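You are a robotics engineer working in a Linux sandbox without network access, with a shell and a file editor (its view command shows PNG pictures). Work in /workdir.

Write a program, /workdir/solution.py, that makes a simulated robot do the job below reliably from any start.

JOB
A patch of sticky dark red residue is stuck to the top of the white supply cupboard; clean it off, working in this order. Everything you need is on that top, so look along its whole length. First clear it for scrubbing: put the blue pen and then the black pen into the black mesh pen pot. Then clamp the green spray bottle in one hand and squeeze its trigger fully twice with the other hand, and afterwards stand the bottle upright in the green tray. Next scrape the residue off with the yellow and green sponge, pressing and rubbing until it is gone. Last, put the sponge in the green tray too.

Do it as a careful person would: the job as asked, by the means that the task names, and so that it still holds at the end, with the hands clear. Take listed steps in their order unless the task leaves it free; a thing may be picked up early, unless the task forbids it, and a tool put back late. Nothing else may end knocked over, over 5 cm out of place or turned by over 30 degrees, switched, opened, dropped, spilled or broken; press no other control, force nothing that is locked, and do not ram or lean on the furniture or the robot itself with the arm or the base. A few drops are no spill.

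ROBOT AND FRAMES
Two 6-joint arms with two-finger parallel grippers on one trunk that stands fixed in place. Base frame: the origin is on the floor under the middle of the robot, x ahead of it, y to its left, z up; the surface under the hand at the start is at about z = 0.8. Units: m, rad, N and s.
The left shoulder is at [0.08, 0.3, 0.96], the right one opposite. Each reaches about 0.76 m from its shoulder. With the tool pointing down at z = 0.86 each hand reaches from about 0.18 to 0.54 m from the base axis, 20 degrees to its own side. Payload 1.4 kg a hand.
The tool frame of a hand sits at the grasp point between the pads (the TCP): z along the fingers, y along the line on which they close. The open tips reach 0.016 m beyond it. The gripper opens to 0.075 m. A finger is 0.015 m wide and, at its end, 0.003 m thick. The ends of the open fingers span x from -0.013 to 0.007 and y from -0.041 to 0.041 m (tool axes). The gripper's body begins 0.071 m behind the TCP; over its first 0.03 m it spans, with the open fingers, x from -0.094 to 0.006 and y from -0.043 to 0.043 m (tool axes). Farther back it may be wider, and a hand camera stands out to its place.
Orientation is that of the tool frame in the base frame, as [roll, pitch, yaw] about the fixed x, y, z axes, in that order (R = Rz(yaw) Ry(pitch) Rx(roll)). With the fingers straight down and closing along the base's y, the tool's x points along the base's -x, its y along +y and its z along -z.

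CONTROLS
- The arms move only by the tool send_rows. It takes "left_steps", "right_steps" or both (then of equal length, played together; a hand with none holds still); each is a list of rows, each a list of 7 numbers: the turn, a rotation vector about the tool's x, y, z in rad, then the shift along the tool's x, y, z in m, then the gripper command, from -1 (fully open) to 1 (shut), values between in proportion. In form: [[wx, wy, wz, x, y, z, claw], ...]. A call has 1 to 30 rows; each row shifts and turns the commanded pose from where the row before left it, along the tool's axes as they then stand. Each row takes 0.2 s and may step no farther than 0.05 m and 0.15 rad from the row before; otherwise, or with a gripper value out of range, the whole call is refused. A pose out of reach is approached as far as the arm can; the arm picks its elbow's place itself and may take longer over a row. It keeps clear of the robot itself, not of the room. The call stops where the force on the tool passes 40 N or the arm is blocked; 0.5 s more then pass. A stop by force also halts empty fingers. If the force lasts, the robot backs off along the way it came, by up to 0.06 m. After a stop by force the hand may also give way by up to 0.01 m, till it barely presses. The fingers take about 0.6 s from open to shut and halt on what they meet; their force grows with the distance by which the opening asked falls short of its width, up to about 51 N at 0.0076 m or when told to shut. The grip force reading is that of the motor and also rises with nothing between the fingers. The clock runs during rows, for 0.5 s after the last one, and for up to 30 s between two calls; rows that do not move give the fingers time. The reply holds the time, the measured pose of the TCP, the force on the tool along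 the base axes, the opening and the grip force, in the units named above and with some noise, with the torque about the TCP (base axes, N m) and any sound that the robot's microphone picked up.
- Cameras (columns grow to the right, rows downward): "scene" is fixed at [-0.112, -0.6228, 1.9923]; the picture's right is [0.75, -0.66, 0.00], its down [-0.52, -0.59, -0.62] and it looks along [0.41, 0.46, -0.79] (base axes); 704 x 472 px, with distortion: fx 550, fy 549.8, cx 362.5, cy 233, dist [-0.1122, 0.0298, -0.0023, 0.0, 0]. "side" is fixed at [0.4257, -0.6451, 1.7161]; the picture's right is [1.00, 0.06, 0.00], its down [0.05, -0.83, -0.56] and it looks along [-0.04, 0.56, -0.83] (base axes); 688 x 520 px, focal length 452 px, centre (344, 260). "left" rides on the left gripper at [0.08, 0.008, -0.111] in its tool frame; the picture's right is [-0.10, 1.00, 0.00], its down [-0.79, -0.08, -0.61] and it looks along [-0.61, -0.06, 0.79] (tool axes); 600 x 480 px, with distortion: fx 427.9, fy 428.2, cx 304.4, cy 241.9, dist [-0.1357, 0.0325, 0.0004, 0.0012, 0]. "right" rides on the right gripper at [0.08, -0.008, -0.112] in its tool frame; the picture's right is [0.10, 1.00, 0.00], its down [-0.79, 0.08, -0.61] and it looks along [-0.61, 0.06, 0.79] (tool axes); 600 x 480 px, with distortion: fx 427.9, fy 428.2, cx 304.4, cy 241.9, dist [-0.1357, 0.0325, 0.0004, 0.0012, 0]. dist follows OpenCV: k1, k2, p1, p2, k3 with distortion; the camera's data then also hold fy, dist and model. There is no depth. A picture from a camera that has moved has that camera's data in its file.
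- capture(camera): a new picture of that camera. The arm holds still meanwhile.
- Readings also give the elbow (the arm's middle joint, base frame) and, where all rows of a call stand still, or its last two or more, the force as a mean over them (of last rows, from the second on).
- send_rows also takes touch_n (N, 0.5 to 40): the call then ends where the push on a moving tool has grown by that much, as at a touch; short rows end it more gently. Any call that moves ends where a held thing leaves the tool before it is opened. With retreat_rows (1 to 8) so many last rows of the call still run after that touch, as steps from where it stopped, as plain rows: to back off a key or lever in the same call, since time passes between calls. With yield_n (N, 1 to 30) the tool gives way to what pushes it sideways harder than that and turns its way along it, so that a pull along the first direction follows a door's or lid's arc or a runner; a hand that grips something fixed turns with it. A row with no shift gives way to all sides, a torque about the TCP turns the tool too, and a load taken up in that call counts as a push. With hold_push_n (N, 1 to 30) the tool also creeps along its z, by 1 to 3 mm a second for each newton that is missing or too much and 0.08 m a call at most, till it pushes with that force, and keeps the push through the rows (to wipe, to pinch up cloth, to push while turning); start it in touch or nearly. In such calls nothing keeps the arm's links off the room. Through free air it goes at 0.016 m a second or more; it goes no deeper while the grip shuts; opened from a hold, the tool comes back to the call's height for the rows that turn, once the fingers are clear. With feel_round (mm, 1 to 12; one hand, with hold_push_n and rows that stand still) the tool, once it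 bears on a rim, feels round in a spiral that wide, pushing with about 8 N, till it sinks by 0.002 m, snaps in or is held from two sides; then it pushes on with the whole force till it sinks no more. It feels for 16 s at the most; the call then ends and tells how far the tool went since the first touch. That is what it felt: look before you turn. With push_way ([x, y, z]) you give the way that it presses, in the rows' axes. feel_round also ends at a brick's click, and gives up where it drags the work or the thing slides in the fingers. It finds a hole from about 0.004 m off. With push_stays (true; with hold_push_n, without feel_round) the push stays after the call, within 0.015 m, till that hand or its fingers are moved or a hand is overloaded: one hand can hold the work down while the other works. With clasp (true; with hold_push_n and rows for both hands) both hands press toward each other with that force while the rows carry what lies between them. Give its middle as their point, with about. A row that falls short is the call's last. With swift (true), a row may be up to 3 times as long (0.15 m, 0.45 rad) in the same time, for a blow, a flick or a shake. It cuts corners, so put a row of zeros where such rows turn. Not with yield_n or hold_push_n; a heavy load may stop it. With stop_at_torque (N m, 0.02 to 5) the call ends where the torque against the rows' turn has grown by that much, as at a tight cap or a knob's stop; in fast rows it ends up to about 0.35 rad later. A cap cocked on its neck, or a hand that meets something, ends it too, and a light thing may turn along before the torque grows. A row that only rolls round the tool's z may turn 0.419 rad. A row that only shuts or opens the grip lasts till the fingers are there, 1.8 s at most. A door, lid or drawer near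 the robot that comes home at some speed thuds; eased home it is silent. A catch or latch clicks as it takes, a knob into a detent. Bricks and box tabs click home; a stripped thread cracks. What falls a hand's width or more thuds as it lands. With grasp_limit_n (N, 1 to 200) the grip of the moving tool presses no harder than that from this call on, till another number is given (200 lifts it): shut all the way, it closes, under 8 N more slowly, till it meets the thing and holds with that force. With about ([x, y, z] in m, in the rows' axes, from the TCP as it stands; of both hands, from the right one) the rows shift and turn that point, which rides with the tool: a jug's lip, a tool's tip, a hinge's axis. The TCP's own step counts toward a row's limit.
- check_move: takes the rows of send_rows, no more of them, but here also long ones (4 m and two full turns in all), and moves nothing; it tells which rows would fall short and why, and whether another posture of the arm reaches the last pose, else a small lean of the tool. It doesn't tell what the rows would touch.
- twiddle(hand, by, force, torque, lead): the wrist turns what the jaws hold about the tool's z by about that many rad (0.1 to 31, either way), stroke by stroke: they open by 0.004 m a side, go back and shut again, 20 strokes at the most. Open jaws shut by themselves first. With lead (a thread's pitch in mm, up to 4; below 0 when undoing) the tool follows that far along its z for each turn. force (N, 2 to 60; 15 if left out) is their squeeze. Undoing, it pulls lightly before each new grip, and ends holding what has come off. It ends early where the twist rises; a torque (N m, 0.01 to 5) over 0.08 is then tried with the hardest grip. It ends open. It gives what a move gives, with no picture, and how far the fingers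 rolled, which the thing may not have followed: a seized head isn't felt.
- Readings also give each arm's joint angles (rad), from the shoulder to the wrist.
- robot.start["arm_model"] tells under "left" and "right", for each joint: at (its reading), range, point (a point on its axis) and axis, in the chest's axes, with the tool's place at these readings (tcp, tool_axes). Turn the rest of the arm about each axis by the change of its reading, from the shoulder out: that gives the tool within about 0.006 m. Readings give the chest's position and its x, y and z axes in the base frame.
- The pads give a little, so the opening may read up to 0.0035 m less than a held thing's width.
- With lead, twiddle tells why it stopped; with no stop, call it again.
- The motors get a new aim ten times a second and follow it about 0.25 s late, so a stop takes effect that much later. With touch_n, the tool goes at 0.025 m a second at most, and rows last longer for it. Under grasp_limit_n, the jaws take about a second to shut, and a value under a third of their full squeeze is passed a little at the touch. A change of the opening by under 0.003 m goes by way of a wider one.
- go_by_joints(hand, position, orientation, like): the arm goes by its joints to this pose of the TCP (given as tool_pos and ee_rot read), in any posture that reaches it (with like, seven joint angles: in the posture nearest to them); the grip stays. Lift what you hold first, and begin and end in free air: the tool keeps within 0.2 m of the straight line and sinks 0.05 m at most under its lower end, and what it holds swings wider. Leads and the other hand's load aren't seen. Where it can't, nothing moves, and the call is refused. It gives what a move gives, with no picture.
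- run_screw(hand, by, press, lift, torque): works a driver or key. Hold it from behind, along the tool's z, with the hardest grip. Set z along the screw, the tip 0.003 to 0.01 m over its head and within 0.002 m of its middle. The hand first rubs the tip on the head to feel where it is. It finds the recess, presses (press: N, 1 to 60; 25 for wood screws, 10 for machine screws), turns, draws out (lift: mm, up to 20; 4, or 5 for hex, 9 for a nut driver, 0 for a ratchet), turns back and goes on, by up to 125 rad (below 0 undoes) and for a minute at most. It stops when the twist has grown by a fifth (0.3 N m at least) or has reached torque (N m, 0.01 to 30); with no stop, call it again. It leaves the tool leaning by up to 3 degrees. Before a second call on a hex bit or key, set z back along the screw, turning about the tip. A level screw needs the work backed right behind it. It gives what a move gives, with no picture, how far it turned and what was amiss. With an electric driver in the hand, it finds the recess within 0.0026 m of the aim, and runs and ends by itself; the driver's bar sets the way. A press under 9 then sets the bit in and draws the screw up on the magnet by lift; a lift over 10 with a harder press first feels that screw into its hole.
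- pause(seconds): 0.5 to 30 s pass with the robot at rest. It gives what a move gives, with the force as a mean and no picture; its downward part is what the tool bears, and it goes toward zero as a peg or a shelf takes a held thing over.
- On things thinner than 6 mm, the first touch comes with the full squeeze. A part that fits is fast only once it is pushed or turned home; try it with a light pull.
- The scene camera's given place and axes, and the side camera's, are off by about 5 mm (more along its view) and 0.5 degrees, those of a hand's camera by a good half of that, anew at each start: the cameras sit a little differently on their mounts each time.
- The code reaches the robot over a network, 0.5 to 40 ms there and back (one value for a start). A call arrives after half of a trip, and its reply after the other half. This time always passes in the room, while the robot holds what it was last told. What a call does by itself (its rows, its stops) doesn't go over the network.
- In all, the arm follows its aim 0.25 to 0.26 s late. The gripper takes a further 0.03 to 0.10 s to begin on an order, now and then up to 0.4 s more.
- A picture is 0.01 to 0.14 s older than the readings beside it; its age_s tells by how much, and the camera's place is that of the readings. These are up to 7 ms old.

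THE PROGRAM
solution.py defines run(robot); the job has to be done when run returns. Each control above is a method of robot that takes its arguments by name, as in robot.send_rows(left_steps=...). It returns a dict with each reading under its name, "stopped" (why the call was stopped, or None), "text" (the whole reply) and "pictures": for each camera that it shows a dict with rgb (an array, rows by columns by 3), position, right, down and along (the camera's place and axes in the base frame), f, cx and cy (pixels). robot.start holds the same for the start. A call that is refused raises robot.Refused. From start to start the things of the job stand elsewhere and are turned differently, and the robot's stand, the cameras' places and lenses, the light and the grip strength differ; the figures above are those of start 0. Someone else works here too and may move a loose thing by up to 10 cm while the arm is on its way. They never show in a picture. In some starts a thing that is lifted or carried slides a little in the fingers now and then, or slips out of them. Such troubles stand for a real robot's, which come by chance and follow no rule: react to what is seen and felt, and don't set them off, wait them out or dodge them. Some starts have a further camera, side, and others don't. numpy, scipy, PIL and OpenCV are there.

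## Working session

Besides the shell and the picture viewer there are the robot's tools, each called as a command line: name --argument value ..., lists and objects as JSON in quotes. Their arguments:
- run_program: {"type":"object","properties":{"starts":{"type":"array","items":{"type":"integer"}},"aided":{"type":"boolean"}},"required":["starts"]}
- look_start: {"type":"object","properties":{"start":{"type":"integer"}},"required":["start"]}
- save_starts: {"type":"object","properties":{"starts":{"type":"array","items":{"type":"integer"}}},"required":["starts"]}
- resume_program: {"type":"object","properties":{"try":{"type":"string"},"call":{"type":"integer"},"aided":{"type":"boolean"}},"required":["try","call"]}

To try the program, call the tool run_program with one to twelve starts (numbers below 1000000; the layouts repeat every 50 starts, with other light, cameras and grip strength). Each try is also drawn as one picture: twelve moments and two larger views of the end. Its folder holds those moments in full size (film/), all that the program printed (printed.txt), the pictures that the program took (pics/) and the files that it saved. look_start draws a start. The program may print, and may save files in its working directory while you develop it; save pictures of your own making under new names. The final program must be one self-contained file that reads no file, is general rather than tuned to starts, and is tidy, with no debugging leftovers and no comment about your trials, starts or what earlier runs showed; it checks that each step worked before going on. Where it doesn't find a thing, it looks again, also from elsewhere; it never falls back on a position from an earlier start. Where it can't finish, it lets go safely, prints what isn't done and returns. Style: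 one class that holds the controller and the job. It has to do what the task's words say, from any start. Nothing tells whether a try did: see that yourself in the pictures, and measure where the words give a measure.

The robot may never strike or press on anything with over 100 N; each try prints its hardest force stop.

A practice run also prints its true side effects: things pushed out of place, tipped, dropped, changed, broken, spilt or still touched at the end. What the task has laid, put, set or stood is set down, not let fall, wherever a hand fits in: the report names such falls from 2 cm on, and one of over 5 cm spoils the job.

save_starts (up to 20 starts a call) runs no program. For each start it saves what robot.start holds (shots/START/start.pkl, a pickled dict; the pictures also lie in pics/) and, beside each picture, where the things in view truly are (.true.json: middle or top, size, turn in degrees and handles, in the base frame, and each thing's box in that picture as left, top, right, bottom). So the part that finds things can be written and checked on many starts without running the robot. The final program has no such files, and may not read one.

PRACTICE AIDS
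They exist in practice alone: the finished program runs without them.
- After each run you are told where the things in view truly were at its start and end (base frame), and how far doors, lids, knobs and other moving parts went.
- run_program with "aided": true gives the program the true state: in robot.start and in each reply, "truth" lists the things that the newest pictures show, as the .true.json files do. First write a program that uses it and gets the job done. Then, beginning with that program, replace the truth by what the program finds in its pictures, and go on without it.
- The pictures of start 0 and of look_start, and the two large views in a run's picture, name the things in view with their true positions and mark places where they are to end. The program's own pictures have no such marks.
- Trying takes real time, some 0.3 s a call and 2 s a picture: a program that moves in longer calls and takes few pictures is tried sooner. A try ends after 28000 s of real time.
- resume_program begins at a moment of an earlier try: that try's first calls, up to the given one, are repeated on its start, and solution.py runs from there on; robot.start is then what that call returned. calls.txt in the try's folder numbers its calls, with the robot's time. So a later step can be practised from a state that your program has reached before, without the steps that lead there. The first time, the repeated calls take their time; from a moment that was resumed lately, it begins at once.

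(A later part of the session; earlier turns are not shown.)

```bash
cd /workdir && cat src/b_see.py
```

```text
class Cleaner:
    """The controller of both arms, and the job."""

    def __init__(self, robot):
        self.robot, self.reply = robot, robot.start
        self.cameras = [name for name in ('scene', 'side') if name in robot.start['pictures']]
        self.command = {hand: self.reading(hand) for hand in SIDES}
        self.target = {hand: self.joints(hand) for hand in SIDES}
        self.opening = {hand: FULL_OPENING for hand in SIDES}
        self.load = {hand: NO_LOAD for hand in SIDES}             # the force the hand exerts, and where
        self.trim = {hand: np.zeros(6) for hand in SIDES}
        self.drift = {hand: np.zeros(6) for hand in SIDES}        # the way each joint last moved
        self.holder = {}      # name: the hand that holds the thing
        self.places = {}      # name: the pose that its estimate is counted from, in the tool frame if held
        self.mount = {hand: np.linalg.inv(self.reading(hand)) @ camera_pose(robot.start['pictures'][hand])
                      for hand in SIDES}
        self.white = {}
        self.view = None
        self.potted, self.squeezes, self.residue = [], 0, None
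        self.last_look = dict(self.target)
        self.viewpoints, self.tried = [], []
        self.failures, self.fingertips, self.back = 0, 0.0, 0.0
        self.rng = np.random.default_rng(0)
        degree = np.radians(1)
        spreads = {name: [1.0] * 6 for name in THINGS}
        spreads.update({camera: [0.4 * degree] * 3 + [0.004, 0.004, 0.008] for camera in self.cameras})
        for hand in SIDES:
            spreads[hand, 'joints'] = degree * np.array([0.7, 2.2, 2.5, 2.8, 1.5, 2.0])
            spreads[hand, 'flex'] = [degree] * 3
            spreads[hand, 'base'] = [0.5 * degree] * 3 + [0.003] * 3
            spreads[hand, 'tool'] = [0.7 * degree] * 3 + [0.004] * 3
            spreads[hand, 'play'] = [0.45 * degree] * 3 + [0.0025] * 3
        ends = np.cumsum([len(spread) for spread in spreads.values()])
        self.slot = {key: slice(end - len(spreads[key]), end) for key, end in zip(spreads, ends)}
        self.variances = np.concatenate(list(spreads.values())) ** 2
        self.state, self.covariance = np.zeros(ends[-1]), np.diag(self.variances)

    # ------------------------------------------------------------ what is known

    def joints(self, hand):
        q, sign = self.reply[hand + '_joint angles'], -SIDES[hand]
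        return np.array([sign * q[0], q[1], q[3], q[4], sign * (q[5] - np.pi / 2), sign * q[6]])

    def reading(self, hand):
        rotation = Rotation.from_euler('xyz', self.reply[hand + '_ee_rot']).as_rotvec()
        return pose_of([*rotation, *self.reply[hand + '_tool_pos']])

    def nearness(self, hand, q):
        """How much of the play seen at the hand's last look still holds at these joint angles."""
        return np.exp(-np.linalg.norm(q - self.last_look[hand], axis=-1) / 1.2)

    def frames(self, hand, q, state=None):
        """Where the links truly are when the motors read these angles."""
        state = self.state if state is None else state
        offsets, flex, base, tool, play = (state[..., self.slot[hand, part]]
                                           for part in ('joints', 'flex', 'base', 'tool', 'play'))
        levers = np.sin(np.cumsum(q[..., 1:4], -1) - (0, KINK, 0)) @ [[0.5, 0, 0], [0.35, 0.7, 0], [0.15, 0.3, 1]]
        bent = q + offsets + (flex * levers) @ np.eye(6)[1:4]
        frames = arm_frames(arm_base(hand) @ pose_of(base), bent)
        return frames[:-1] + [frames[-1] @ pose_of(tool + play * self.nearness(hand, q)[..., None])]

    def tool(self, hand):
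        return self.frames(hand, self.joints(hand))[-1]

    def pose(self, name, state=None):
        state = self.state if state is None else state
        origin = shift(*self.places[name][:3, 3])
        pose = origin @ pose_of(state[..., self.slot[name]]) @ np.linalg.inv(origin) @ self.places[name]
        hand = self.holder.get(name)
        return self.frames(hand, self.joints(hand), state)[-1] @ pose if hand else pose

    def in_hand(self, name):
        return np.linalg.inv(self.tool(self.holder[name])) @ self.pose(name)

    def swung(self, name, angle):
        """The pose in the hand of a thing that has turned this far between the fingertips."""
        return shift(0, 0, 0.011) @ turn(1, angle) @ shift(0, 0, -0.011) @ self.in_hand(name)

    def assume(self, name, pose, spread=ANYWHERE):
        """Start a thing's estimate afresh, this uncertain in turn and place."""
        slot = self.slot[name]
        self.places[name], self.state[slot] = pose, 0
        self.covariance[slot] = self.covariance[:, slot] = 0
        self.covariance[slot, slot] = np.diag(np.square(spread))

    def memory(self):
        return dict(self.places), self.state.copy(), self.covariance.copy()

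    def solids(self, skip=()):
        """The name, pose and convex parts of each known thing but these."""
        solids = [(name, self.pose(name), THINGS[name].cover) for name in self.places]
        solids += [('tuft', self.pose('pot'), TUFT)] if self.potted else []
        return [solid for solid in solids if solid[0] not in skip]

    def wall(self):
        """The wall lies no nearer than the backs of the things that have stood before it."""
        if 'tray' not in self.places:
            return AREA[1, 0]
        return max(self.back, *(carry(pose, parts[0][1])[:, 0].max() for name, pose, parts in self.solids()
                                if name in ('tray', 'pot')))

    def in_tray(self, name, margin=0.0):
        """Whether a thing's middle is within the tray's walls, or this much beyond them."""
        place = carry(np.linalg.inv(self.pose('tray')), self.pose(name)[None, :3, 3])[0]
        return (np.abs(place[:2]) < np.array([0.094, 0.124]) + margin).all()

    def in_pot(self, name, radius):
        """Whether the lower end of a pen is this near the pot's axis."""
        ends = carry(self.pose(name), PEN_TIPS) - self.pose('pot')[:3, 3]
        return np.linalg.norm(ends[ends[:, 2].argmin(), :2]) < radius

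    def at_rest(self, name):
        """The pose that a thing has when it rests on what is under it."""
        return resting(self.pose(name), TOP + 0.003 * self.in_tray(name) + 0.005 * ('pen' in name))

    def spheres(self, hand, q, extra=None):
        """Centres and radii of the spheres round an arm, its hand and any further ones in the tool frame."""
        groups = LINK_SPHERES + [hand_spheres(self.reply[hand + '_opening']) if extra is None else extra]
        centres = [carry(frame, group[:, :3]) for frame, group in zip(self.frames(hand, q), groups)]
        return np.concatenate(centres, -2), np.concatenate([group[:, 3] for group in groups])

    # ------------------------------------------------------------ seeing

    def eye(self, view, state=None):
        """The true pose of the camera that took a view."""
        state = self.state if state is None else state
        if view.camera in SIDES:
            return self.frames(view.camera, self.joints(view.camera), state)[-1] @ self.mount[view.camera]
        return view.given @ pose_of(state[..., self.slot[view.camera]])

    def capture(self, camera):
        """A new picture, freed of lens distortion and colour cast."""
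        picture = self.robot.capture(camera=camera)['pictures'][camera]
        view = SimpleNamespace(camera=camera, given=camera_pose(picture), rgb=np.array(picture['rgb'], np.float32),
                               focal=picture['f'], centre=np.array([picture['cx'], picture['cy']]))
        if picture.get('dist') is not None:
            view.focal *= 0.93
            lens, ideal = (np.array([[fx, 0, picture['cx']], [0, fy, picture['cy']], [0, 0, 1]])
                           for fx, fy in ((picture['f'], picture.get('fy', picture['f'])), (view.focal, view.focal)))
            source = cv2.initUndistortRectifyMap(lens, np.array(picture['dist'], float), None, ideal,
                                                 view.rgb.shape[1::-1], cv2.CV_32FC2)[0]
            view.rgb = sample(view.rgb, source)
        view.rgb[[0, -1]] = view.rgb[:, [0, -1]] = np.nan
        first = camera not in self.white
        for hand in SIDES:
            keep, slot = self.nearness(hand, self.joints(hand)), self.slot[hand, 'play']
            self.state[slot] *= keep
            self.covariance[slot] *= keep
            self.covariance[:, slot] *= keep
            self.covariance[slot, slot] += np.diag((1 - keep ** 2) * self.variances[slot])
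            self.last_look[hand] = self.joints(hand)
        top = sample(view.rgb, self.top_pixels(view, np.mgrid[0.33:0.7:0.01, -0.42:0.32:0.01].T)).reshape(-1, 3)
        top = top[~np.isnan(top[:, 0])]
        if first or len(top) > 1000:
            top = top if len(top) > 50 else np.nan_to_num(view.rgb).reshape(-1, 3)
            self.white[camera] = np.median(top[top.sum(1) >= np.percentile(top.sum(1), 80)], 0)
        view.rgb /= self.white[camera]
        view.maps = colour_maps(view.rgb)
        if first and camera in SIDES:
            self.fit_mount(view)
        return view

    def fit_mount(self, view):
        """Correct where a hand's camera sits by the fingers that it sees."""
        prior = np.linalg.inv(self.mount[view.camera])
        fingers = gripper(self.reply[view.camera + '_opening'])
        start = best_shift(view, view.maps, fingers, prior, sideways(0.008, 0.0007)).pose
        spread = np.diag(np.square([0.004] * 3 + [0.002] * 3))
        fit = fit_outline(view, view.maps, fingers.parts, prior, spread, start, 10)
        if fit and fit.support > 0.4:
            self.mount[view.camera] = np.linalg.inv(fit.pose)

    def top_pixels(self, view, xy, height=TOP):
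        """The pixels at which a view shows these points of a level plane."""
        points = np.concatenate([xy, np.full(xy.shape[:-1] + (1,), height)], -1)
        return project(view, carry(np.linalg.inv(self.eye(view)), points))

    def cover(self, view, skip=()):
        """Depth and colour, pixel by pixel, of the robot and of the known things but these."""
        to_camera = np.linalg.inv(self.eye(view))
        shapes = []
        for name, pose, parts in self.solids(skip):
            shapes += [(depth + 10 * (name == 'tray'), colour, pixels)
                       for depth, colour, _, pixels in silhouettes(view, parts, to_camera @ pose)]
        balls = [TRUNK_SPHERES] + [np.column_stack(self.spheres(hand, self.joints(hand)))
                                   for hand in SIDES if hand != view.camera]
        balls = np.vstack(balls)
        centres = carry(to_camera, balls[:, :3])
        discs = carry(pointing(centres, centres), balls[:, 3, None, None] * rod(0, 0, 1.05)[:8])
        shapes += [(np.linalg.norm(disc[0]), DARK, project(view, disc)) for disc in discs if disc[:, 2].min() > 0.02]
        if view.camera in SIDES:
            parts = gripper(self.reply[view.camera + '_opening']).parts
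            shapes += [(0, DARK, part[3]) for part in silhouettes(view, parts, np.linalg.inv(self.mount[view.camera]))]
        depths = np.full(view.rgb.shape[:2], 99, np.float32)
        colours = np.full(view.rgb.shape[:2], PLAIN, np.uint8)
        for depth, colour, pixels in sorted(shapes, key=lambda shape: -shape[0]):
            fill(depths, pixels, float(depth))
            fill(colours, pixels, colour)
        return cv2.erode(depths, np.ones((5, 5))), colours

    def evidence(self, view, name, depth, potted=False):
        """The colour maps without what hides a thing at this depth or looks like it."""
        depths, colours = self.cover(view, (name, 'pot', 'tuft') if potted or name == 'pot' else (name,))
        maps = view.maps.copy()
        for colour in {part[0] for part in THINGS[name].parts} - {PLAIN}:
            alike = cv2.dilate((colours == colour).astype(np.uint8), np.ones((5, 5)))
            maps[colour, (depths < depth) | (alike > 0)] = np.nan
        return maps

    def expect(self, view, name):
        """A thing's pose in the camera's frame, its covariance, and the filter's gain for it."""
        states = self.state + np.vstack([np.zeros(len(self.state)), 1e-5 * np.eye(len(self.state))])
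        poses = np.linalg.inv(self.eye(view, states)) @ self.pose(name, states)
        slopes = between(poses[0], poses[1:]).T / 1e-5
        spread = slopes @ self.covariance @ slopes.T + np.diag(np.square([0.002] * 3 + [0.0004] * 3))
        return poses[0], spread, self.covariance @ slopes.T @ np.linalg.inv(spread)

    def absorb(self, view, name, fit):
        """Update the filter with a fitted pose."""
        prior, spread, gain = self.expect(view, name)
        self.state += gain @ between(prior, fit.pose)
        self.state += gain @ between(np.linalg.inv(self.eye(view)) @ self.pose(name), fit.pose)
        self.covariance -= gain @ (spread - fit.spread) @ gain.T

    def refit(self, view, name, maps):
        """The best fit of a thing within the uncertainty of its estimate, or None."""
        thing = THINGS[name]
        prior, spread, _ = self.expect(view, name)
        radius = np.clip(3 * np.sqrt(np.linalg.eigvalsh(spread[3:, 3:])[-1]), 0.01, 0.07)
        guess = best_shift(view, maps, thing, prior, sideways(radius, 0.7 * thing.grain))
        fits = [fit_outline(view, maps, thing.parts, prior, spread, pose, 2 * guess.grain)
                for pose in (prior, guess.pose)]
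        fits = [fit for fit in fits if fit and fit.count >= 15 and fit.seen > 0.15 and fit.surprise < 30]
        return max(fits, key=lambda fit: fit.support - fit.surprise / 200, default=None)

    def rivals(self, view, name):
        """Other poses that a thing may have, how uncertain, and how much better they must fit to be believed."""
        if name in self.holder:
            swings = 'pen' in name and view.camera != self.holder[name]
            angles = sorted(np.arange(-1.8, 0.7, 0.2), key=abs) if swings else [0]
            return [(self.swung(name, angle), SLIPPED, 0.2) for angle in angles]
        middle = shift(THINGS[name].parts[0][1][:, 0].mean(), 0, 0)
        flipped = self.pose(name) @ middle @ turn(2, np.pi) @ np.linalg.inv(middle)
        return [(self.pose(name), NUDGED, 0.2)] + [(flipped, NUDGED, 0.1)] * (name in ('bottle', 'blue pen'))

    def track(self, view, name):
        """Look for a thing at and near its estimate: True if seen, False if missing, None if out of sight."""
        pose = np.linalg.inv(self.eye(view)) @ self.pose(name)
        maps = self.evidence(view, name, np.linalg.norm(carry(pose, THINGS[name].parts[0][1]).mean(0)))
        rim = outline(view, THINGS[name].parts, pose, 3)
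        in_sight = ~np.isnan(lookup(maps, rim.colours, rim.pixels))
        if in_sight.sum() < max(15, 0.15 * rim.count):
            return None
        fit, kept = self.refit(view, name, maps), self.memory()
        support = fit.support if fit else 0
        for other, spread, lead in self.rivals(view, name):
            if support < 1 - lead:
                self.assume(name, other, spread)
                rival = self.refit(view, name, maps)
                if rival and rival.support > max(support + lead, 0.7) and rival.seen > 0.35:
                    fit, support, kept = rival, rival.support, self.memory()
        self.places, self.state, self.covariance = kept
        if support > 0.55 or (fit and fit.rough > 0.75):
            self.absorb(view, name, fit)
            return True
        if best_shift(view, maps, THINGS[name], pose, np.zeros((1, 3))).score > 0.1 + 0.5 * in_sight.mean():
            return True
        return False if in_sight.mean() > 0.5 else None

    def guesses(self, view, name, maps):
        """Rough poses at which a view may show a thing resting on the top."""
        thing, eye = THINGS[name], self.eye(view)
        colour, corners = thing.parts[0]
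        middle, lift = corners.mean(0), TOP - min(corners[:, 2].min(), 0)
        (near, right), (far, left) = AREA
        grid = np.mgrid[near:far:thing.grain, right:left:thing.grain].T
        shown = sample(maps[colour], self.top_pixels(view, grid, lift + middle[2])) > 0.5
        shown = cv2.dilate(shown.astype(np.uint8), np.ones((3, 3) if 'pen' in name else (9, 9)))
        points = grid[(shown > 0) & (grid[..., 0] < self.wall() + (-0.03 if 'pen' in name else 0.05))]
        cells = np.floor(points / 0.2) @ (1, 100)
        found = []
        for cell in np.unique(cells):
            centre = points[cells == cell].mean(0)
            shifts = (points[cells == cell] - centre) @ eye[:2, :3]
            poses = np.linalg.inv(eye) @ shift(*centre, lift) @ turn(2, thing.turns) @ shift(*-middle[:2], 0)
            found += [best_shift(view, maps, thing, pose, shifts) for pose in poses]
        return [guess for guess in found if guess.score > 0.3]

    def adopt(self, view, name, maps, guesses, spread, least):
        """Fit the best of these guesses, and start the thing's estimate afresh if one has enough support."""
        saved, eye, found = self.memory(), self.eye(view), []
        for guess in sorted(guesses, key=lambda guess: -guess.score)[:5]:
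            self.assume(name, eye @ guess.pose, spread)
            prior, covariance, _ = self.expect(view, name)
            fit = fit_outline(view, maps, THINGS[name].parts, prior, covariance, prior, 3 * guess.grain)
            if fit and fit.seen > 0.55 and fit.support > least and fit.surprise < 25:
                found.append((guess.score + fit.support, eye @ guess.pose, fit))
        self.places, self.state, self.covariance = saved
        if found:
            _, pose, fit = max(found, key=lambda entry: entry[0])
            self.assume(name, pose, spread)
            self.absorb(view, name, fit)
        return bool(found)

    def search(self, view, name):
        """Look for a thing all over the top."""
        maps = self.evidence(view, name, 9)
        return self.adopt(view, name, maps, self.guesses(view, name, maps), ANYWHERE, 0.68)

    def search_pot(self, view, name):
        """Look for a pen that leans in the pot, and start its estimate afresh if it is there."""
        thing, eye = THINGS[name], self.eye(view)
        maps = self.evidence(view, name, 0.05, potted=True)
        ring = drum((0, 1, 1))
        feet = np.vstack([0.03 * ring[::2], 0.015 * ring[::4], [(0, 0, 0)]])[:, None] + (0, 0, 0.004)
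        ways = 0.032 * ring + (0, 0, 0.098) - feet
        ways /= np.linalg.norm(ways, axis=-1, keepdims=True)
        middles = self.pose('pot')[:3, 3] + feet + 0.066 * ways
        poses = pointing(middles, ways * np.sign(self.pose(name)[2, 0])).reshape(-1, 4, 4)
        guesses = [best_shift(view, maps, thing, pose, np.zeros((1, 3))) for pose in np.linalg.inv(eye) @ poses]
        return self.adopt(view, name, maps, guesses, LEANING, 0.45)

    def look(self, camera, wanted=()):
        """Take a picture and update all it shows; the names of the things seen."""
        self.view = view = self.capture(camera)
        unclear = [name for name in self.holder if name == 'sponge' or 'pen' in name and camera not in SIDES]
        names = [name for name in THINGS if name not in self.potted + unclear]
        found = {name: self.track(view, name) for name in names if name in self.places}
        for name in names:
            if name not in self.holder and (found.get(name, False) is False or (name in wanted and not found[name])):
                found[name] = self.search(view, name)
        return {name for name in found if found[name]}

    def redness(self, grid, step):
        """How much the last view shows each point of the top as red or as a dark dot; NaN where hidden."""
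        pixels = self.top_pixels(self.view, grid)
        rgb, depths = sample(self.view.rgb, pixels), sample(self.cover(self.view)[0], pixels)
        margin = np.ones((int(0.012 / step) | 1,) * 2)
        shown = cv2.erode(((depths > 50) & ~np.isnan(rgb[..., 0])).astype(np.uint8), margin) > 0
        logs = np.log(cv2.GaussianBlur(np.nan_to_num(rgb), (0, 0), 1.2) + 0.04)
        tints = []
        for tint in (logs[..., 0] - logs[..., 1], logs[..., 1] - logs[..., 2]):
            tint = np.where(shown, tint, np.median(tint[shown]) if shown.any() else 0)
            tints.append(tint - (cv2.medianBlur(np.clip(500 * tint + 128, 0, 255).astype(np.uint8), 51) - 127.5) / 500)
        dots = np.min([cv2.morphologyEx(logs[..., 1], cv2.MORPH_BLACKHAT, np.ones(bar))
                       for bar in ((1, 11), (11, 1))], 0)
        return np.where(shown, tints[0] - np.maximum(tints[1], 0) + 0.3 * dots, np.nan)
```

```bash
cd /workdir && cat src/c_move.py
```

```text
    # ------------------------------------------------------------ planning

    def aim(self, hand, pose):
        """The motor angles at which the tool truly is at this pose."""
        q = inverse(hand, pose)
        for _ in range(3):
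            q = inverse(hand, pose @ np.linalg.inv(self.frames(hand, q)[-1]) @ forward(hand, q))
        return q

    def obstacles(self, ignore=()):
        """The wall, the robot's trunk and the things not held, as blocks."""
        floor, wall = np.eye(4), self.wall() if 'tray' in self.places else 0.68
        blocks = [block(floor, [(wall, -2, 0), (2, 2, 3)]),
                  block(floor, [(-0.1, -0.45, 0), (0.18, 0.45, 0.89)]),
                  block(floor, [(-0.075, -0.035, 0), (-0.005, 0.035, 1.5)], True),
                  block(floor, [(-0.12, -0.13, 1.47), (0.1, 0.13, 1.8)])]
        blocks += [block(arm_base(hand), [(-0.045, -0.045, -0.1), (0.045, 0.045, 0.04)], True) for hand in SIDES]
        for name in {'bottle', 'tray', 'pot'} - self.places.keys():
            height = max(corners[:, 2].max() for _, corners in THINGS[name].cover)
            blocks.append(block(floor, [(0.25, -0.45, 0), (1, 0.4, TOP + height)]))
        for name, pose, parts in self.solids((*ignore, *self.holder)):
            if name == 'tray':
                blocks += [block(pose, wall * (side, side, 1)) for wall in TRAY_WALLS for side in (-1, 1)]
            else:
                blocks += [block(pose, corners, name in ('pot', 'tuft', 'bottle') and len(corners) > 8)
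                           for _, corners in parts]
        return blocks

    def tool_spheres(self, hand):
        """Spheres round the hand and what it holds."""
        spheres = hand_spheres(self.opening[hand] or self.reply[hand + '_opening'])
        for name in (name for name in self.holder if self.holder[name] == hand):
            balls = np.array(BULK[name.split()[-1]])
            spheres = np.vstack([spheres, np.c_[carry(self.in_hand(name), balls[:, :3]), balls[:, 3]]])
        return spheres

    def gauge(self, hand, ignore=(), tool=None):
        """A function of joint angles: the least gap between the arm and anything else, negative out of reach."""
        blocks, other = self.obstacles(ignore), OTHER[hand]
        tool = self.tool_spheres(hand) if tool is None else tool
        others = [] if 'arm' in ignore else [self.spheres(other, self.joints(other), self.tool_spheres(other))]

        def clearance(q):
            centres, radii = self.spheres(hand, q, tool)
            heights = (centres[..., 2] - radii - TOP)[..., :BEFORE_FINGERS if 'top' in ignore else None]
            least = np.minimum(heights.min(-1), (gaps(centres[..., 2:, :], blocks) - radii[2:]).min(-1))
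            pairs = [(centres[..., 14:, :], radii[14:], centres[..., :9, :], radii[:9] - 0.02)]
            for near, near_radii, far, far_radii in pairs + [(centres, radii, *arm) for arm in others]:
                squares = ((near ** 2).sum(-1)[..., :, None] + (far ** 2).sum(-1)[..., None, :]
                           - 2 * near @ np.swapaxes(far, -1, -2))
                least = np.minimum(least, ((np.sqrt(np.abs(squares)) - far_radii).min(-1) - near_radii).min(-1))
            return np.where(slack(q) > 0.03, least, -1)

        return clearance

    def rate(self, hand, poses, ignore=(), tool=None):
        """A cost for each tool pose: high near the joints' limits or an obstacle, infinite beyond them."""
        q = self.aim(hand, poses)
        cost, able = np.full(len(q), np.inf), slack(q) > 0.05
        if able.any():
            room = self.gauge(hand, ignore, tool)(q[able])
            cost[able] = np.where(room > 0.003, 2 * ramp(room, 0.025, 0) + ramp(slack(q[able]), 0.3, 0.05), np.inf)
        return cost

    def route(self, hand, goal):
        """Corners of a path through the joints that keeps clear of everything, or None."""
        ends, clearance = np.array([self.target[hand], goal]), self.gauge(hand)
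        room = clearance(ends) - 0.003
        tips = forward(hand, ends)[:, :3, 3]

        def free(start, end):
            q = np.linspace(start, end, 3 + int(np.abs(end - start).max() / 0.04))
            away = np.linalg.norm(forward(hand, q)[:, None, :3, 3] - tips, axis=-1)
            away = np.maximum(away, 0.1 * np.abs(q[:, None] - ends).max(-1))
            return (clearance(q) > np.minimum((room + 0.25 * away).min(1), 0.035)).all()

        if free(*ends):
            return [goal]
        vias = ends[0] + self.rng.uniform(-0.1, 1.1, (1500, 6)) * (goal - ends[0])
        vias += self.rng.uniform(0, 1, (1500, 1)) * self.rng.normal((0, -0.5, -0.1, -0.2, 0, 0), 0.5, (1500, 6))
        vias = vias[clearance(vias) > 0.04]
        lengths = np.linalg.norm((vias[:, None] - ends) * (1.5, 1.5, 1.5, 1, 0.7, 0.5), axis=-1).sum(1)
        outward, inward = [], []
        for via in vias[np.argsort(lengths)][(len(vias) * np.linspace(0, 0.95, 150) ** 2).astype(int)[:len(vias)]]:
            leaves, arrives = free(ends[0], via), free(via, goal)
            if leaves and arrives:
                return [via, goal]
            outward += [via] * bool(leaves)
            inward += [via] * bool(arrives)
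        return next(([first, second, goal] for first in outward[:25] for second in inward[:25]
                     if free(first, second)), None)

    def viewpoint(self, hand, points, distance, slant):
        """Joint angles from which the hand's camera shows these points well, from a new side."""
        count, rng = 15000, self.rng
        ray = turn(2, rng.uniform(-np.pi, np.pi, count)) @ turn(1, np.pi - rng.uniform(*slant, count))
        eyes = (shift(*points.mean(0)) @ ray @ turn(2, rng.uniform(-np.pi, np.pi, count))
                @ shift(0, 0, -distance * rng.uniform(0.8, 1.4, count)) @ turn(0, -rng.uniform(0.1, 0.4, count)))
        q = self.aim(hand, eyes @ np.linalg.inv(self.mount[hand]))
        eyes, q = eyes[slack(q) > 0.1], q[slack(q) > 0.1]
        free = self.gauge(hand)(q) > 0.04
        eyes, q = eyes[free], q[free]
        if not len(q):
            return None
        x, y, z = np.moveaxis(carry(np.linalg.inv(eyes), points), -1, 0)
        below = np.where(np.abs(x / z) < 0.2, 0.15, np.abs(x / z) * 0.6 - 0.2)
        shown = (np.abs(x / z) < 0.62) & (y / z > -0.48) & (y / z < below - 0.1)
        rays = points + np.linspace(0.2, 0.8, 7)[:, None, None, None] * (eyes[:, None, :3, 3] - points)
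        screens = [block(self.tool(OTHER[hand]), corners) for corners in HAND_BOXES]
        screens += [block(self.pose(name), np.vstack([part[1] for part in THINGS[name].cover]))
                    for name in ('bottle', 'tray', 'pot') if name in self.places]
        shown &= gaps(rays, [screen for screen in screens if gaps(points.mean(0)[None], [screen])[0] > 0]).min(0) > 0
        score = shown.mean(1) - 0.2 * z.mean(1) / distance - 0.03 * np.linalg.norm(q - self.target[hand], axis=1)
        for used in self.viewpoints[-4:]:
            score -= 0.3 * np.exp(-np.linalg.norm(eyes[:, :3, 3] - used, axis=1) / 0.1)
        self.viewpoints.append(eyes[score.argmax(), :3, 3])
        return q[score.argmax()]

    # ------------------------------------------------------------ moving

    def bear(self, name):
        """Take the load of a held thing's hand to be that thing's weight, which counts for the bottle alone."""
        weight = (0, 0, BOTTLE_WEIGHT), carry(self.in_hand(name), [(0, 0, 0.07)])[0]
        self.load[self.holder[name]] = weight if name == 'bottle' else NO_LOAD

    def give(self, hand, q):
        """How far the soft joints give way under the hand's load."""
        force, point = self.load[hand]
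        nudged = q[..., None, :] + np.vstack([np.zeros(6), 1e-5 * np.eye(6)])
        work = carry(forward(hand, nudged), [point])[..., 0, :] @ force
        return (work[..., 1:] - work[..., :1]) / 1e-5 / STIFFNESS

    def hop(self, hand, pose):
        """Go by the joints to a tool pose nearby."""
        angles = Rotation.from_matrix(pose[:3, :3]).as_euler('xyz')
        self.reply = self.robot.go_by_joints(hand=hand, position=pose[:3, 3].tolist(), orientation=angles.tolist(),
                                             like=self.reply[hand + '_joint angles'])
        self.command[hand] = pose

    def send(self, hand, poses, **options):
        """Command these tool poses in turn; why the arm did not get to the last one, or None."""
        heavy = self.load[hand][0][2] > 0  # under a weight the arm hangs so low that rows would count as blocked
        claw, size = 1 - 2 * self.opening[hand] / FULL_OPENING, 2 if heavy else 30
        for first in range(0, len(poses), size):
            line = np.array([self.command[hand], *poses[first:first + size]])
            if heavy:
                self.hop(hand, line[-1])
            else:
                rows = [[*map(float, step), float(claw)] for step in between(line[:-1], line[1:])]
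                self.reply = self.robot.send_rows(**{hand + '_steps': rows}, **options)
                self.command[hand] = line[-1]
            trouble = self.reply['stopped'] or ('out of reach' if 'out of reach' in self.reply['text'] else None)
            if trouble:
                self.hold_still(hand, heavy and self.reply[hand + '_opening'] > SHUT)
            self.check_grips()
            if trouble:
                return trouble
        return None

    def hold_still(self, hand, loaded):
        """After a stop the robot's own aim is unknown, so it is given a new one where the arm is."""
        q = self.joints(hand)
        self.command[hand], self.target[hand], self.trim[hand] = self.reading(hand), q, np.zeros(6)
        with suppress(self.robot.Refused):
            self.hop(hand, forward(hand, q + loaded * self.give(hand, q)))

    def check_grips(self):
        """Notice a thing that has slipped out of the fingers."""
        for name, hand in list(self.holder.items()):
            if self.reply[hand + '_opening'] < SHUT:
                if 'pen' in name and self.in_pot(name, 0.045):
                    self.forget_grip(name, self.pose(name), LEANING)
                    self.potted.append(name)
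                else:
                    self.forget_grip(name, self.at_rest(name), ANYWHERE)
                raise RuntimeError(f'the {name} slipped out of the fingers')

    def forget_grip(self, name, pose, spread):
        self.load[self.holder.pop(name)] = NO_LOAD
        self.assume(name, pose, spread)

    def follow(self, hand, path, pace=1.0):
        """Run along closely spaced joint angles, making up for load and friction."""
        ways = []
        for step in np.diff(np.vstack([self.target[hand], path]), axis=0):
            self.drift[hand] = np.clip(self.drift[hand] + step / 0.002, -1, 1)
            ways.append(self.drift[hand])
        give = self.give(hand, path)
        q = path + give + self.trim[hand] + np.array(ways) * (FRICTION + 0.15 * np.abs(give))
        q = np.vstack([inverse(hand, self.command[hand]), np.clip(q, LOWEST + 0.005, HIGHEST - 0.005)])
        poses = forward(hand, q)
        steps = between(poses[:-1], poses[1:])
        effort = np.max([np.linalg.norm(steps[:, :3], axis=1) / 0.135, np.linalg.norm(steps[:, 3:], axis=1) / 0.045,
                         np.abs(np.diff(q, axis=0)).max(1) / 0.16], 0) / pace
        clock = np.concatenate([[0], np.cumsum(effort + 1e-9)])
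        ticks = np.arange(int(clock[-1]) + 3)
        speeds = np.minimum(np.minimum(ticks + 1, ticks[::-1] + 0.5) / 2.5, 1)
        times = np.cumsum(speeds) * clock[-1] / speeds.sum()
        self.target[hand] = path[-1]
        trouble = self.send(hand, forward(hand, np.transpose([np.interp(times, clock, joint) for joint in q.T])))
        require(not trouble, f'the {hand} arm did not arrive: {trouble}')

    def travel(self, hand, goal, pace=1.0, corners=None):
        """Go to these joint angles round all obstacles."""
        corners = corners or next(filter(None, (self.route(hand, goal) for _ in range(4))), None)
        require(corners, f'no free way for the {hand} arm')
        self.trim[hand] = np.zeros(6)
        for corner in corners:
            self.follow(hand, np.linspace(self.target[hand], corner, 60)[1:], pace)

    def straight(self, hand, pose, start=None):
        """Joint angles along the straight way of the tool to a pose."""
        start = self.frames(hand, self.target[hand])[-1] if start is None else start
        return self.aim(hand, start @ pose_of(np.linspace(0, 1, 25)[1:, None] * between(start, pose)))

    def glide(self, hand, pose, pace=0.5):
        """Move the tool straight to a pose."""
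        path = self.straight(hand, pose)
        require(slack(path).min() > -0.01, f"out of the {hand} arm's reach")
        self.follow(hand, path, pace)

    def miss(self, hand):
        """How far the tool is from where it should be, in its own axes."""
        return between(forward(hand, self.joints(hand)), forward(hand, self.target[hand]))

    def settle(self, hand, tolerance=0.003, tries=3):
        """In free air, correct the command until the tool is where it should be."""
        for _ in range(tries):
            if np.linalg.norm(self.miss(hand) * (0.1, 0.1, 0.1, 1, 1, 1)) < tolerance:
                break
            error = np.clip(self.target[hand] - self.joints(hand), -0.05, 0.05)
            error[np.abs(error) < 0.1 * FRICTION + 0.001] = 0
            self.trim[hand] += error * np.where(error * self.drift[hand] < 0, 0.2, 0.7)
            self.drift[hand] = np.where(error == 0, self.drift[hand], np.sign(error))
            self.follow(hand, self.target[hand][None])

    def grip(self, hand, opening, **options):
        """Set the fingers; how far they are open then."""
        self.opening[hand] = opening
        self.send(hand, [self.command[hand]] * 3, **options)
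        return self.reply[hand + '_opening']

    def park(self, hand):
        goal = PARKED * (SIDES[hand], 1, 1, 1, 1, 1)
        if self.empty(hand) and not np.allclose(self.target[hand], goal):
            self.travel(hand, goal)

    def inspect(self, hand, points, distance, wanted=(), slant=(0, 0.9)):
        """Take the hand's camera to where it shows these points at such a slant from upright, and look."""
        self.park(OTHER[hand])
        self.opening[hand] = FULL_OPENING
        for _ in range(3):
            goal = self.viewpoint(hand, points, distance, slant)
            corners = goal is not None and self.route(hand, goal)
            if corners:
                self.travel(hand, goal, corners=corners)
                break
        return self.look(hand, wanted)
```

```bash
cd /workdir && sed -n 1,330p src/d_job.py
```

```text
    # ------------------------------------------------------------ finding, taking and leaving things

    def draw(self, count, *ranges):
        """Random numbers from each of these ranges."""
        return [self.rng.uniform(low, high, count) for low, high in ranges]

    def empty(self, hand):
        return hand not in self.holder.values()

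    def glance(self, wanted=()):
        """Look with the fixed cameras; the names of the things seen."""
        return set().union(*(self.look(camera, wanted) for camera in self.cameras))

    def survey(self, hand, x, y, size, wanted=()):
        """Look with a hand at the top round a point."""
        points = (x, y, TOP) + size * np.mgrid[-1:1:7j, -0.8:0.8:5j, 0:1].reshape(3, -1).T
        if 'bottle' in wanted:
            points = np.vstack([points, np.linspace((x, y, TOP), (x, y, TOP + 0.23), 25)])
        return self.inspect(hand, points, 0.3 + size, wanted)

    def tour(self, spots=(), wanted=(), hands=SIDES):
        """Look with the hands at these spots (x, y, size), then all along the top; yields what each look sees."""
        for x, y, size in [*spots, *((0.52, y, 0.18) for y in (0.0, 0.25, -0.35, -0.1, 0.3, 0.1, -0.3, -0.15))]:
            hand = max(filter(self.empty, hands), key=lambda hand: SIDES[hand] * (y + 0.12))
            yield self.survey(hand, x, y, size, wanted)

    def find(self, name, hands=SIDES):
        """Look until a hand's camera has seen a thing, first where it was last seen."""
        spots = [(*self.pose(name)[:2, 3], size) for size in (0.08, 0.14)] if name in self.places else []
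        require(any(name in seen for seen in self.tour(spots, [name], hands)), f'the {name} is not to be found')

    def rate_grip(self, hand, poses, name, opening=FULL_OPENING):
        """The cost of grips on a thing together with that of the way in; more for those already tried in vain."""
        bare = hand_spheres(opening)
        cost = sum(self.rate(hand, poses @ shift(0, 0, -back), (name, 'arm', 'top'), bare) for back in (0, 0.07))
        for tried in (pose for by, pose in self.tried if by == hand):
            cost += 0.6 * ramp(np.linalg.norm(between(tried, poses) * (1, 1, 1, 10, 10, 10), axis=-1), 0.6, 0)
        return cost

    def rate_carrying(self, hand, name, poses, grip):
        """The cost of holding a thing at these poses."""
        balls = np.array(BULK[name.split()[-1]])
        room = (gaps(carry(poses, balls[:, :3]), self.obstacles([name])) - balls[:, 3]).min(-1)
        return (self.rate(hand, poses @ grip, (name, 'arm', 'top'), hand_spheres(0.045))
                + np.where(room > 0.003, 2 * ramp(room, 0.025, 0), np.inf))

    def reach_for(self, hand, name, grip, opening=FULL_OPENING):
        """Bring the open fingers round a thing, looking on the way to see that it is still there."""
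        planned = self.pose(name)

        def check():
            seen = name in self.look(hand, [name]) or name in self.glance()
            require(seen or self.failures > 1, f'the {name} is not seen at its place')
            require(not moved(planned, self.pose(name)), f'the {name} has moved')

        if self.view.camera != hand and name not in self.holder:
            self.find(name, [hand])
        self.tried.append((hand, planned @ grip))
        self.park(OTHER[hand])
        self.opening[hand] = opening
        self.travel(hand, self.aim(hand, planned @ grip @ shift(0, 0, -0.07)))
        check()
        self.glide(hand, self.pose(name) @ grip @ shift(0, 0, -0.036))
        check()
        self.glide(hand, self.pose(name) @ grip @ shift(0, 0, -0.031), 0.3)
        self.settle(hand)
        self.glide(hand, self.pose(name) @ grip, 0.3)
        check()

    def clasp(self, hand, name, widths):
        """Count a thing as held, and turned square to the pads, if the fingers have stopped at its width."""
        require(widths[0] < self.reply[hand + '_opening'] < widths[1], f'the fingers missed the {name}')
        grip = np.linalg.inv(self.tool(hand)) @ self.pose(name)
        pivot = shift(*np.linalg.inv(grip)[:3, 3])
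        grip = grip @ pivot @ turn(2, np.arctan(-grip[1, 0] / grip[1, 1])) @ np.linalg.inv(pivot)
        grip[1, 3] *= name == 'bottle'
        self.holder[name] = hand
        self.assume(name, grip, GRIPPED)
        self.check_grips()

    def bring(self, name, pose, pace=0.4):
        """Move a held thing straight to a pose."""
        self.glide(self.holder[name], pose @ np.linalg.inv(self.in_hand(name)), pace)

    def carry_to(self, name, pose):
        """Move a held thing to a pose round all obstacles."""
        hand = self.holder[name]
        self.travel(hand, self.aim(hand, pose @ np.linalg.inv(self.in_hand(name))), 0.8)

    def set_down(self, name, pose, opening=FULL_OPENING):
        """Lower a held thing onto a spot until it no longer follows the hand down, let go and draw back."""
        hand = self.holder[name]
        self.bring(name, shift(0, 0, 0.003) @ pose, 0.25)
        self.load[hand], self.trim[hand] = NO_LOAD, np.zeros(6)
        for depth in np.arange(0.004, 0.035, 0.005):
            self.bring(name, shift(0, 0, -depth) @ pose, 0.25)
            if self.pose(name)[2, 3] > pose[2, 3] - depth + 0.005:
                break
        self.follow(hand, self.joints(hand)[None])
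        self.forget_grip(name, self.at_rest(name), NUDGED)
        self.grip(hand, opening)
        self.back_off(hand, 0.07, 0.02)

    def lay_down(self, name, across=(-0.35, 0.22)):
        """Set a held thing down on the nearest free spot in this range of y.

        A pen that cannot be held level is set on its lower end first, and turned flat round that end.
        """
        hand, rest, pen = self.holder[name], self.at_rest(name), 'pen' in name
        x, y, yaw, swing = self.draw(4000, EASY, across, (-np.pi, np.pi), (-1.2 * pen, 1.2 * pen))
        poses, grips = shift(x, y, rest[2, 3]) @ turn(2, yaw), np.linalg.inv(self.swung(name, swing))
        cost = self.rate_carrying(hand, name, poses, grips) + 3 * np.hypot(x - rest[0, 3], y - rest[1, 3]) + abs(swing)
        cost += self.rate_carrying(hand, name, shift(0, 0, 0.03 + 0.11 * abs(np.sin(swing))) @ poses, grips)
        k = cost.argmin()
        require(np.isfinite(cost[k]), f'no room to set the {name} down')
        tool = poses[k] @ grips[k]
        ends = carry(tool @ self.swung(name, np.linspace(0, swing[k], 2 + int(abs(swing[k]) / 0.25))), PEN_TIPS)
        end = ends[:, ends[0, :, 2].argmin()]
        arc = shift(*(end[-1] - end).T) @ tool
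        self.park(OTHER[hand])
        self.travel(hand, self.aim(hand, shift(0, 0, 0.03) @ arc[0]), 0.8)
        for pose in arc[:-1]:
            self.glide(hand, shift(0, 0, 0.003) @ pose, 0.25)
        self.assume(name, np.linalg.inv(grips[k]), GRIPPED)
        self.set_down(name, poses[k], PEN_OPENING if pen else FULL_OPENING)

    def back_off(self, hand, back, up):
        """Draw the hand back along its fingers and upward, as far as the arm allows."""
        tool = self.frames(hand, self.target[hand])[-1]
        for far, high in ((1, 1), (1, 0.5), (0.6, 1), (1, 0), (0.6, 0.5), (0.3, 0.3)):
            pose = shift(0, 0, up * high) @ tool @ shift(0, 0, -back * far)
            if slack(self.straight(hand, pose))[5:].min() > 0.02:
                return self.glide(hand, pose)

    # ------------------------------------------------------------ the pens

    def pen_spots(self, count, others):
        """Poses of a pen that stands in the pot, x pointing down and z toward the robot, with their costs."""
        pot = self.pose('pot')[:3, 3]
        swing, lean, sway, aside = self.draw(count, (-0.9, 0.9), (-0.1, 0.42), (-0.12, 0.12), (-0.023, 0.023))
        poses = (shift(*pot) @ turn(2, np.arctan2(pot[1] - 0.3, pot[0] - 0.06) + swing) @ shift(0, aside, 0.055)
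                 @ turn(0, sway) @ turn(1, np.pi / 2 + lean) @ turn(0, np.pi) @ shift(-0.027, 0, 0))
        line = carry(poses, np.linspace((-0.02, 0, 0), (0.072, 0, 0), 12))
        room = 0.032 - np.linalg.norm(line[..., :2] - pot[:2], axis=-1).max(1)
        for name in others:
            room = np.minimum(room, gaps(line, [block(self.pose(name), rod(-0.07, 0.07, 0.001))]).min(1) - 0.009)
        awry = 2 * np.abs(lean - 0.15) + 2 * np.abs(sway) + 0.3 * np.abs(swing)
        return poses, awry + 200 * np.maximum(0.02 - room, 0)

    def pen_grips(self, hand, name, along, tilt, skew):
        """Grips this far from a lying pen's middle, which turns by the skew as the fingers shut.

        They are given in the pen's frame before and after that, and in that of the gripped end, with their costs.
        """
        end, tilt, roll, along, skew = self.draw(6000, (-1, 1), tilt, (-0.2, 0.2), along, (-skew, skew))
        point, flip = shift(-along, 0, self.fingertips - 0.006), turn(2, np.pi * (end < 0))
        lean = turn(0, np.pi + roll) @ turn(1, tilt) @ shift(0, 0, -0.016)
        grips = flip @ point @ turn(2, skew) @ lean
        cost = self.rate_grip(hand, self.pose(name) @ grips, name, PEN_OPENING)
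        cost += 4 * np.abs(roll) + 3 * np.abs(skew) + np.abs(tilt - 0.15)
        return grips, flip @ point @ lean, point @ lean, cost

    def potting_grip(self, name):
        """The left hand's best grip near one end of a pen from which it can be stood in the pot, and its cost."""
        grips, _, held, cost = self.pen_grips('left', name, (0.038, 0.044), (-0.35, 0.5), 0)
        spots, spot_costs = self.pen_spots(300, ())
        options = [(cost[k] + np.min(spot_costs + self.rate('left', spots @ held[k], (*THINGS, 'tuft', 'arm'))), k)
                   for k in np.argsort(cost)[:200:5]]
        least, k = min(options)
        note('pen grip', least)
        return grips[k], least

    def shifting_grip(self, name):
        """The hand and grip by which to move a pen, a pose at which it is easier to take, and the cost."""
        easy = shift(-0.04, 0, -0.005) @ turn(0, np.pi) @ shift(0, 0, -0.016)
        x, y, yaw = self.draw(400, EASY, (0, 0.22), (-np.pi, np.pi))
        poses = shift(x, y, TOP + 0.005) @ turn(2, yaw)
        after = np.minimum(*(self.rate_grip('left', poses @ turn(2, end) @ easy, name, 0.05) for end in (0, np.pi)))
        options = []
        for hand in SIDES:
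            grips, held, _, cost = self.pen_grips(hand, name, (-0.045, 0.045), (-0.9, 0.5), 0.5)
            for k in np.argsort(cost)[:120:12]:
                total = cost[k] + np.minimum(after, 4) + self.rate_carrying(hand, name, poses, held[k])
                options.append((hand, grips[k], poses[total.argmin()], total.min()))
        return min(options, key=lambda option: option[3])

    def pen_ends(self, name):
        """The turn from a held pen's own frame to one with x toward its longer end and z toward the palm."""
        pen = self.in_hand(name)
        axis = pen[:3, 0] * np.sign(pen[:3, 0] @ pen[:3, 3])
        side = np.cross(axis, (0, 0, 1))
        side /= np.linalg.norm(side)
        change = np.eye(4)
        change[:3, :3] = np.array([axis, side, np.cross(axis, side)]) @ pen[:3, :3]
        return change

    def lift_pen(self, hand, name, grip):
        self.reach_for(hand, name, grip, PEN_OPENING)
        width = self.grip(hand, 0, grasp_limit_n=25)
        if not 0.005 < width < 0.014:  # the tips have either caught on the top or passed over the pen
            self.fingertips += 0.003 if width > 0.005 else -0.0015
        self.clasp(hand, name, (0.005, 0.014))
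        self.back_off(hand, 0.01, 0.035)
        self.look(hand)

    def take_pen(self, name):
        """Get a pen into the left hand by one end, if need be by laying it somewhere else first."""
        for _ in range(3):
            self.find(name)
            grip, cost = self.potting_grip(name)
            hand, other_grip, pose, other_cost = self.shifting_grip(name) if cost > 3 else (None, None, None, cost)
            require(np.isfinite(min(cost, other_cost)), f'no grip on the {name}')
            if cost < other_cost + 1:
                return self.lift_pen('left', name, grip)
            note('shift pen', hand, pose[:2, 3], other_cost)
            self.lift_pen(hand, name, other_grip)
            self.carry_to(name, shift(0, 0, 0.03) @ pose)
            self.set_down(name, pose, PEN_OPENING)
        raise RuntimeError(f'no grip on the {name}')

    def check_pen(self, name):
        """See from the side how a pen hangs over the pot, since its own hand's camera hardly shows it turning."""
        before = self.in_hand(name)
        self.assume(name, before, SLIPPED)
        fan = carry(self.tool('left') @ self.swung(name, np.array([0, 0, -0.7, -1.4])), np.linspace(*PEN_TIPS, 8))
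        points = np.vstack([*fan, carry(self.pose('pot'), TUFT[0][1][::3])])
        seen = any(name in self.inspect('right', points, 0.32, slant=(0.9, 1.4)) for _ in range(3))
        self.park('right')
        note('check pen', seen, between(before, self.in_hand(name)))
        require(seen or self.failures > 2, f'the {name} is not seen in the fingers')
        require(np.linalg.norm(between(before, self.in_hand(name))[:3]) < 0.1, f'the {name} has turned in the fingers')

    def pot_pen(self, name):
        """Stand a pen in the pot and let go of it."""
        hand = 'left'
        askew = name in self.holder and abs(self.in_hand(name)[2, 0]) > 0.85
        if name in self.holder and (askew or self.failures > 1 or self.holder[name] != hand):
            self.lay_down(name)
        if name in self.holder:
            self.find('pot')
            for pen in self.potted:
                self.search_pot(self.view, pen)
            self.park(OTHER[hand])
        else:
            self.take_pen(name)
        spots, cost = self.pen_spots(3000, self.potted)
        grip = self.pen_ends(name) @ np.linalg.inv(self.in_hand(name))
        cost += self.rate(hand, spots @ grip, ['tuft'], hand_spheres(0.025))
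        cost += self.rate(hand, spots @ shift(-0.135, 0, 0) @ grip, ['tuft'])
        require(np.isfinite(cost.min()), 'the pot is out of reach')
        note(name, 'spot', cost.min())
        pot, spot = self.pose('pot'), spots[cost.argmin()]

        def over_pot(height):
            return shift(*(self.pose('pot') - pot)[:3, 3]) @ spot @ shift(-height, 0, 0) @ self.pen_ends(name)

        self.carry_to(name, over_pot(0.135))
        self.check_pen(name)
        self.glance(['pot'])
        require(np.linalg.norm((self.pose('pot') - pot)[:3, 3]) < 0.02, 'the pot has moved')
        self.bring(name, over_pot(0.1))
        self.settle(hand)
        above = over_pot(0.135)
        self.bring(name, over_pot(0), 0.3)
        if not (('pot' in self.look(hand) or 'pot' in self.glance()) and self.in_pot(name, 0.036)):
            self.bring(name, above)
            raise RuntimeError('the pot is not round the pen')
        self.forget_grip(name, self.pose(name), LEANING)
        self.potted.append(name)
        self.grip(hand, 0.025)
        self.back_off(hand, 0.05, 0.05)

    def stow_pen(self, name):
        """Get a pen into the pot and see that it is there; if it lies on the top instead, it is fetched again."""
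        if name not in self.potted:
            self.pot_pen(name)
        points = self.pose('pot')[:3, 3] + 0.04 * np.mgrid[-1:2, -1:2, 0:4].reshape(3, -1).T
        for _ in range(3):
            self.inspect('left', points, 0.28)
            if all(self.search_pot(self.view, pen) for pen in self.potted):
                return
        note('pen not seen in pot')
        if any(self.search(self.view, name) for _ in self.tour()):
            self.potted.remove(name)
            raise RuntimeError(f'the {name} missed the pot')

    # ------------------------------------------------------------ the bottle

    def head_grips(self, pitch, from_front=False):
        """Grips on the spray head from behind or from the nozzle's side, the fingers pitched downward."""
        return shift(0, 0, 0.207) @ turn(2, np.pi * from_front) @ turn(1, np.pi / 2 + pitch) @ shift(0, 0, -0.002)

    def trigger_grips(self, hand, pitch):
        """Grips from the side with one finger before the trigger and one behind the neck."""
        return (shift(0.015, 0, 0.162) @ turn(2, -SIDES[hand] * np.pi / 2) @ turn(1, np.pi / 2 + pitch)
                @ shift(0, 0, -0.006))

    def best_way(self, hand, grip, start, ends, cost):
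        """The number of the cheapest of these poses to which the bottle can be carried straight, and its cost."""
        for k in np.argsort(cost)[:60:3]:
            way = start @ grip @ pose_of(np.linspace(0.2, 1, 12)[:, None] * between(start @ grip, ends[k] @ grip))
            if np.isfinite(cost[k] + self.rate_carrying(hand, 'bottle', way @ np.linalg.inv(grip), grip).max()):
                return k, cost[k]
        return 0, np.inf

    def raised_bottle(self):
        """The bottle's pose when it is lifted just clear of the top, or of the tray if it is over that."""
        return resting(self.pose('bottle'), TOP + (0.075 if self.in_tray('bottle', 0.04) else 0.025))

    def squeezing_place(self, hand, grip):
        """Where this hand should hold the bottle, the other hand's grip on the trigger there, and the cost."""
        start = self.raised_bottle()
        x, y, yaw, pitch = self.draw(1200, (0.39, 0.52), (-0.12, 0.12), (0.3, 1.2), (-0.35, 0))
        poses = shift(x, y, start[2, 3]) @ turn(2, -SIDES[hand] * yaw)
        grips = self.trigger_grips(OTHER[hand], pitch)
        cost = self.rate_carrying(hand, 'bottle', poses, grip) + self.rate_grip(OTHER[hand], poses @ grips, 'bottle')
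        cost += 2 * np.hypot(x - start[0, 3], y - start[1, 3]) + 2 * np.abs(pitch + 0.2)
        k, least = self.best_way(hand, grip, start, poses, cost)
        return poses[k], grips[k], least

    def bottle_place(self, hand, grip):
        """Where in the tray this hand should stand the bottle, leaving room on the right, and the cost."""
        tray = self.pose('tray')
        x, y, yaw = self.draw(1200, (-0.06, 0.06), (-0.09, 0.09), (-0.4, 1.2))
        x, y, _ = carry(tray, np.c_[x, y, 0 * x]).T
        poses = shift(x, y, TOP + 0.003) @ turn(2, -SIDES[hand] * yaw)
        cost = self.rate_grip(hand, poses @ grip, 'bottle') + 0.2 * np.abs(yaw - 0.4)
        cost += sum(self.rate_carrying(hand, 'bottle', shift(0, 0, up) @ poses, grip) for up in (0.005, 0.072))
        cost += np.interp(y - tray[1, 3], (-0.1, 0.01, 0.035, 0.06), (8, 4, 0.3, 0))
```

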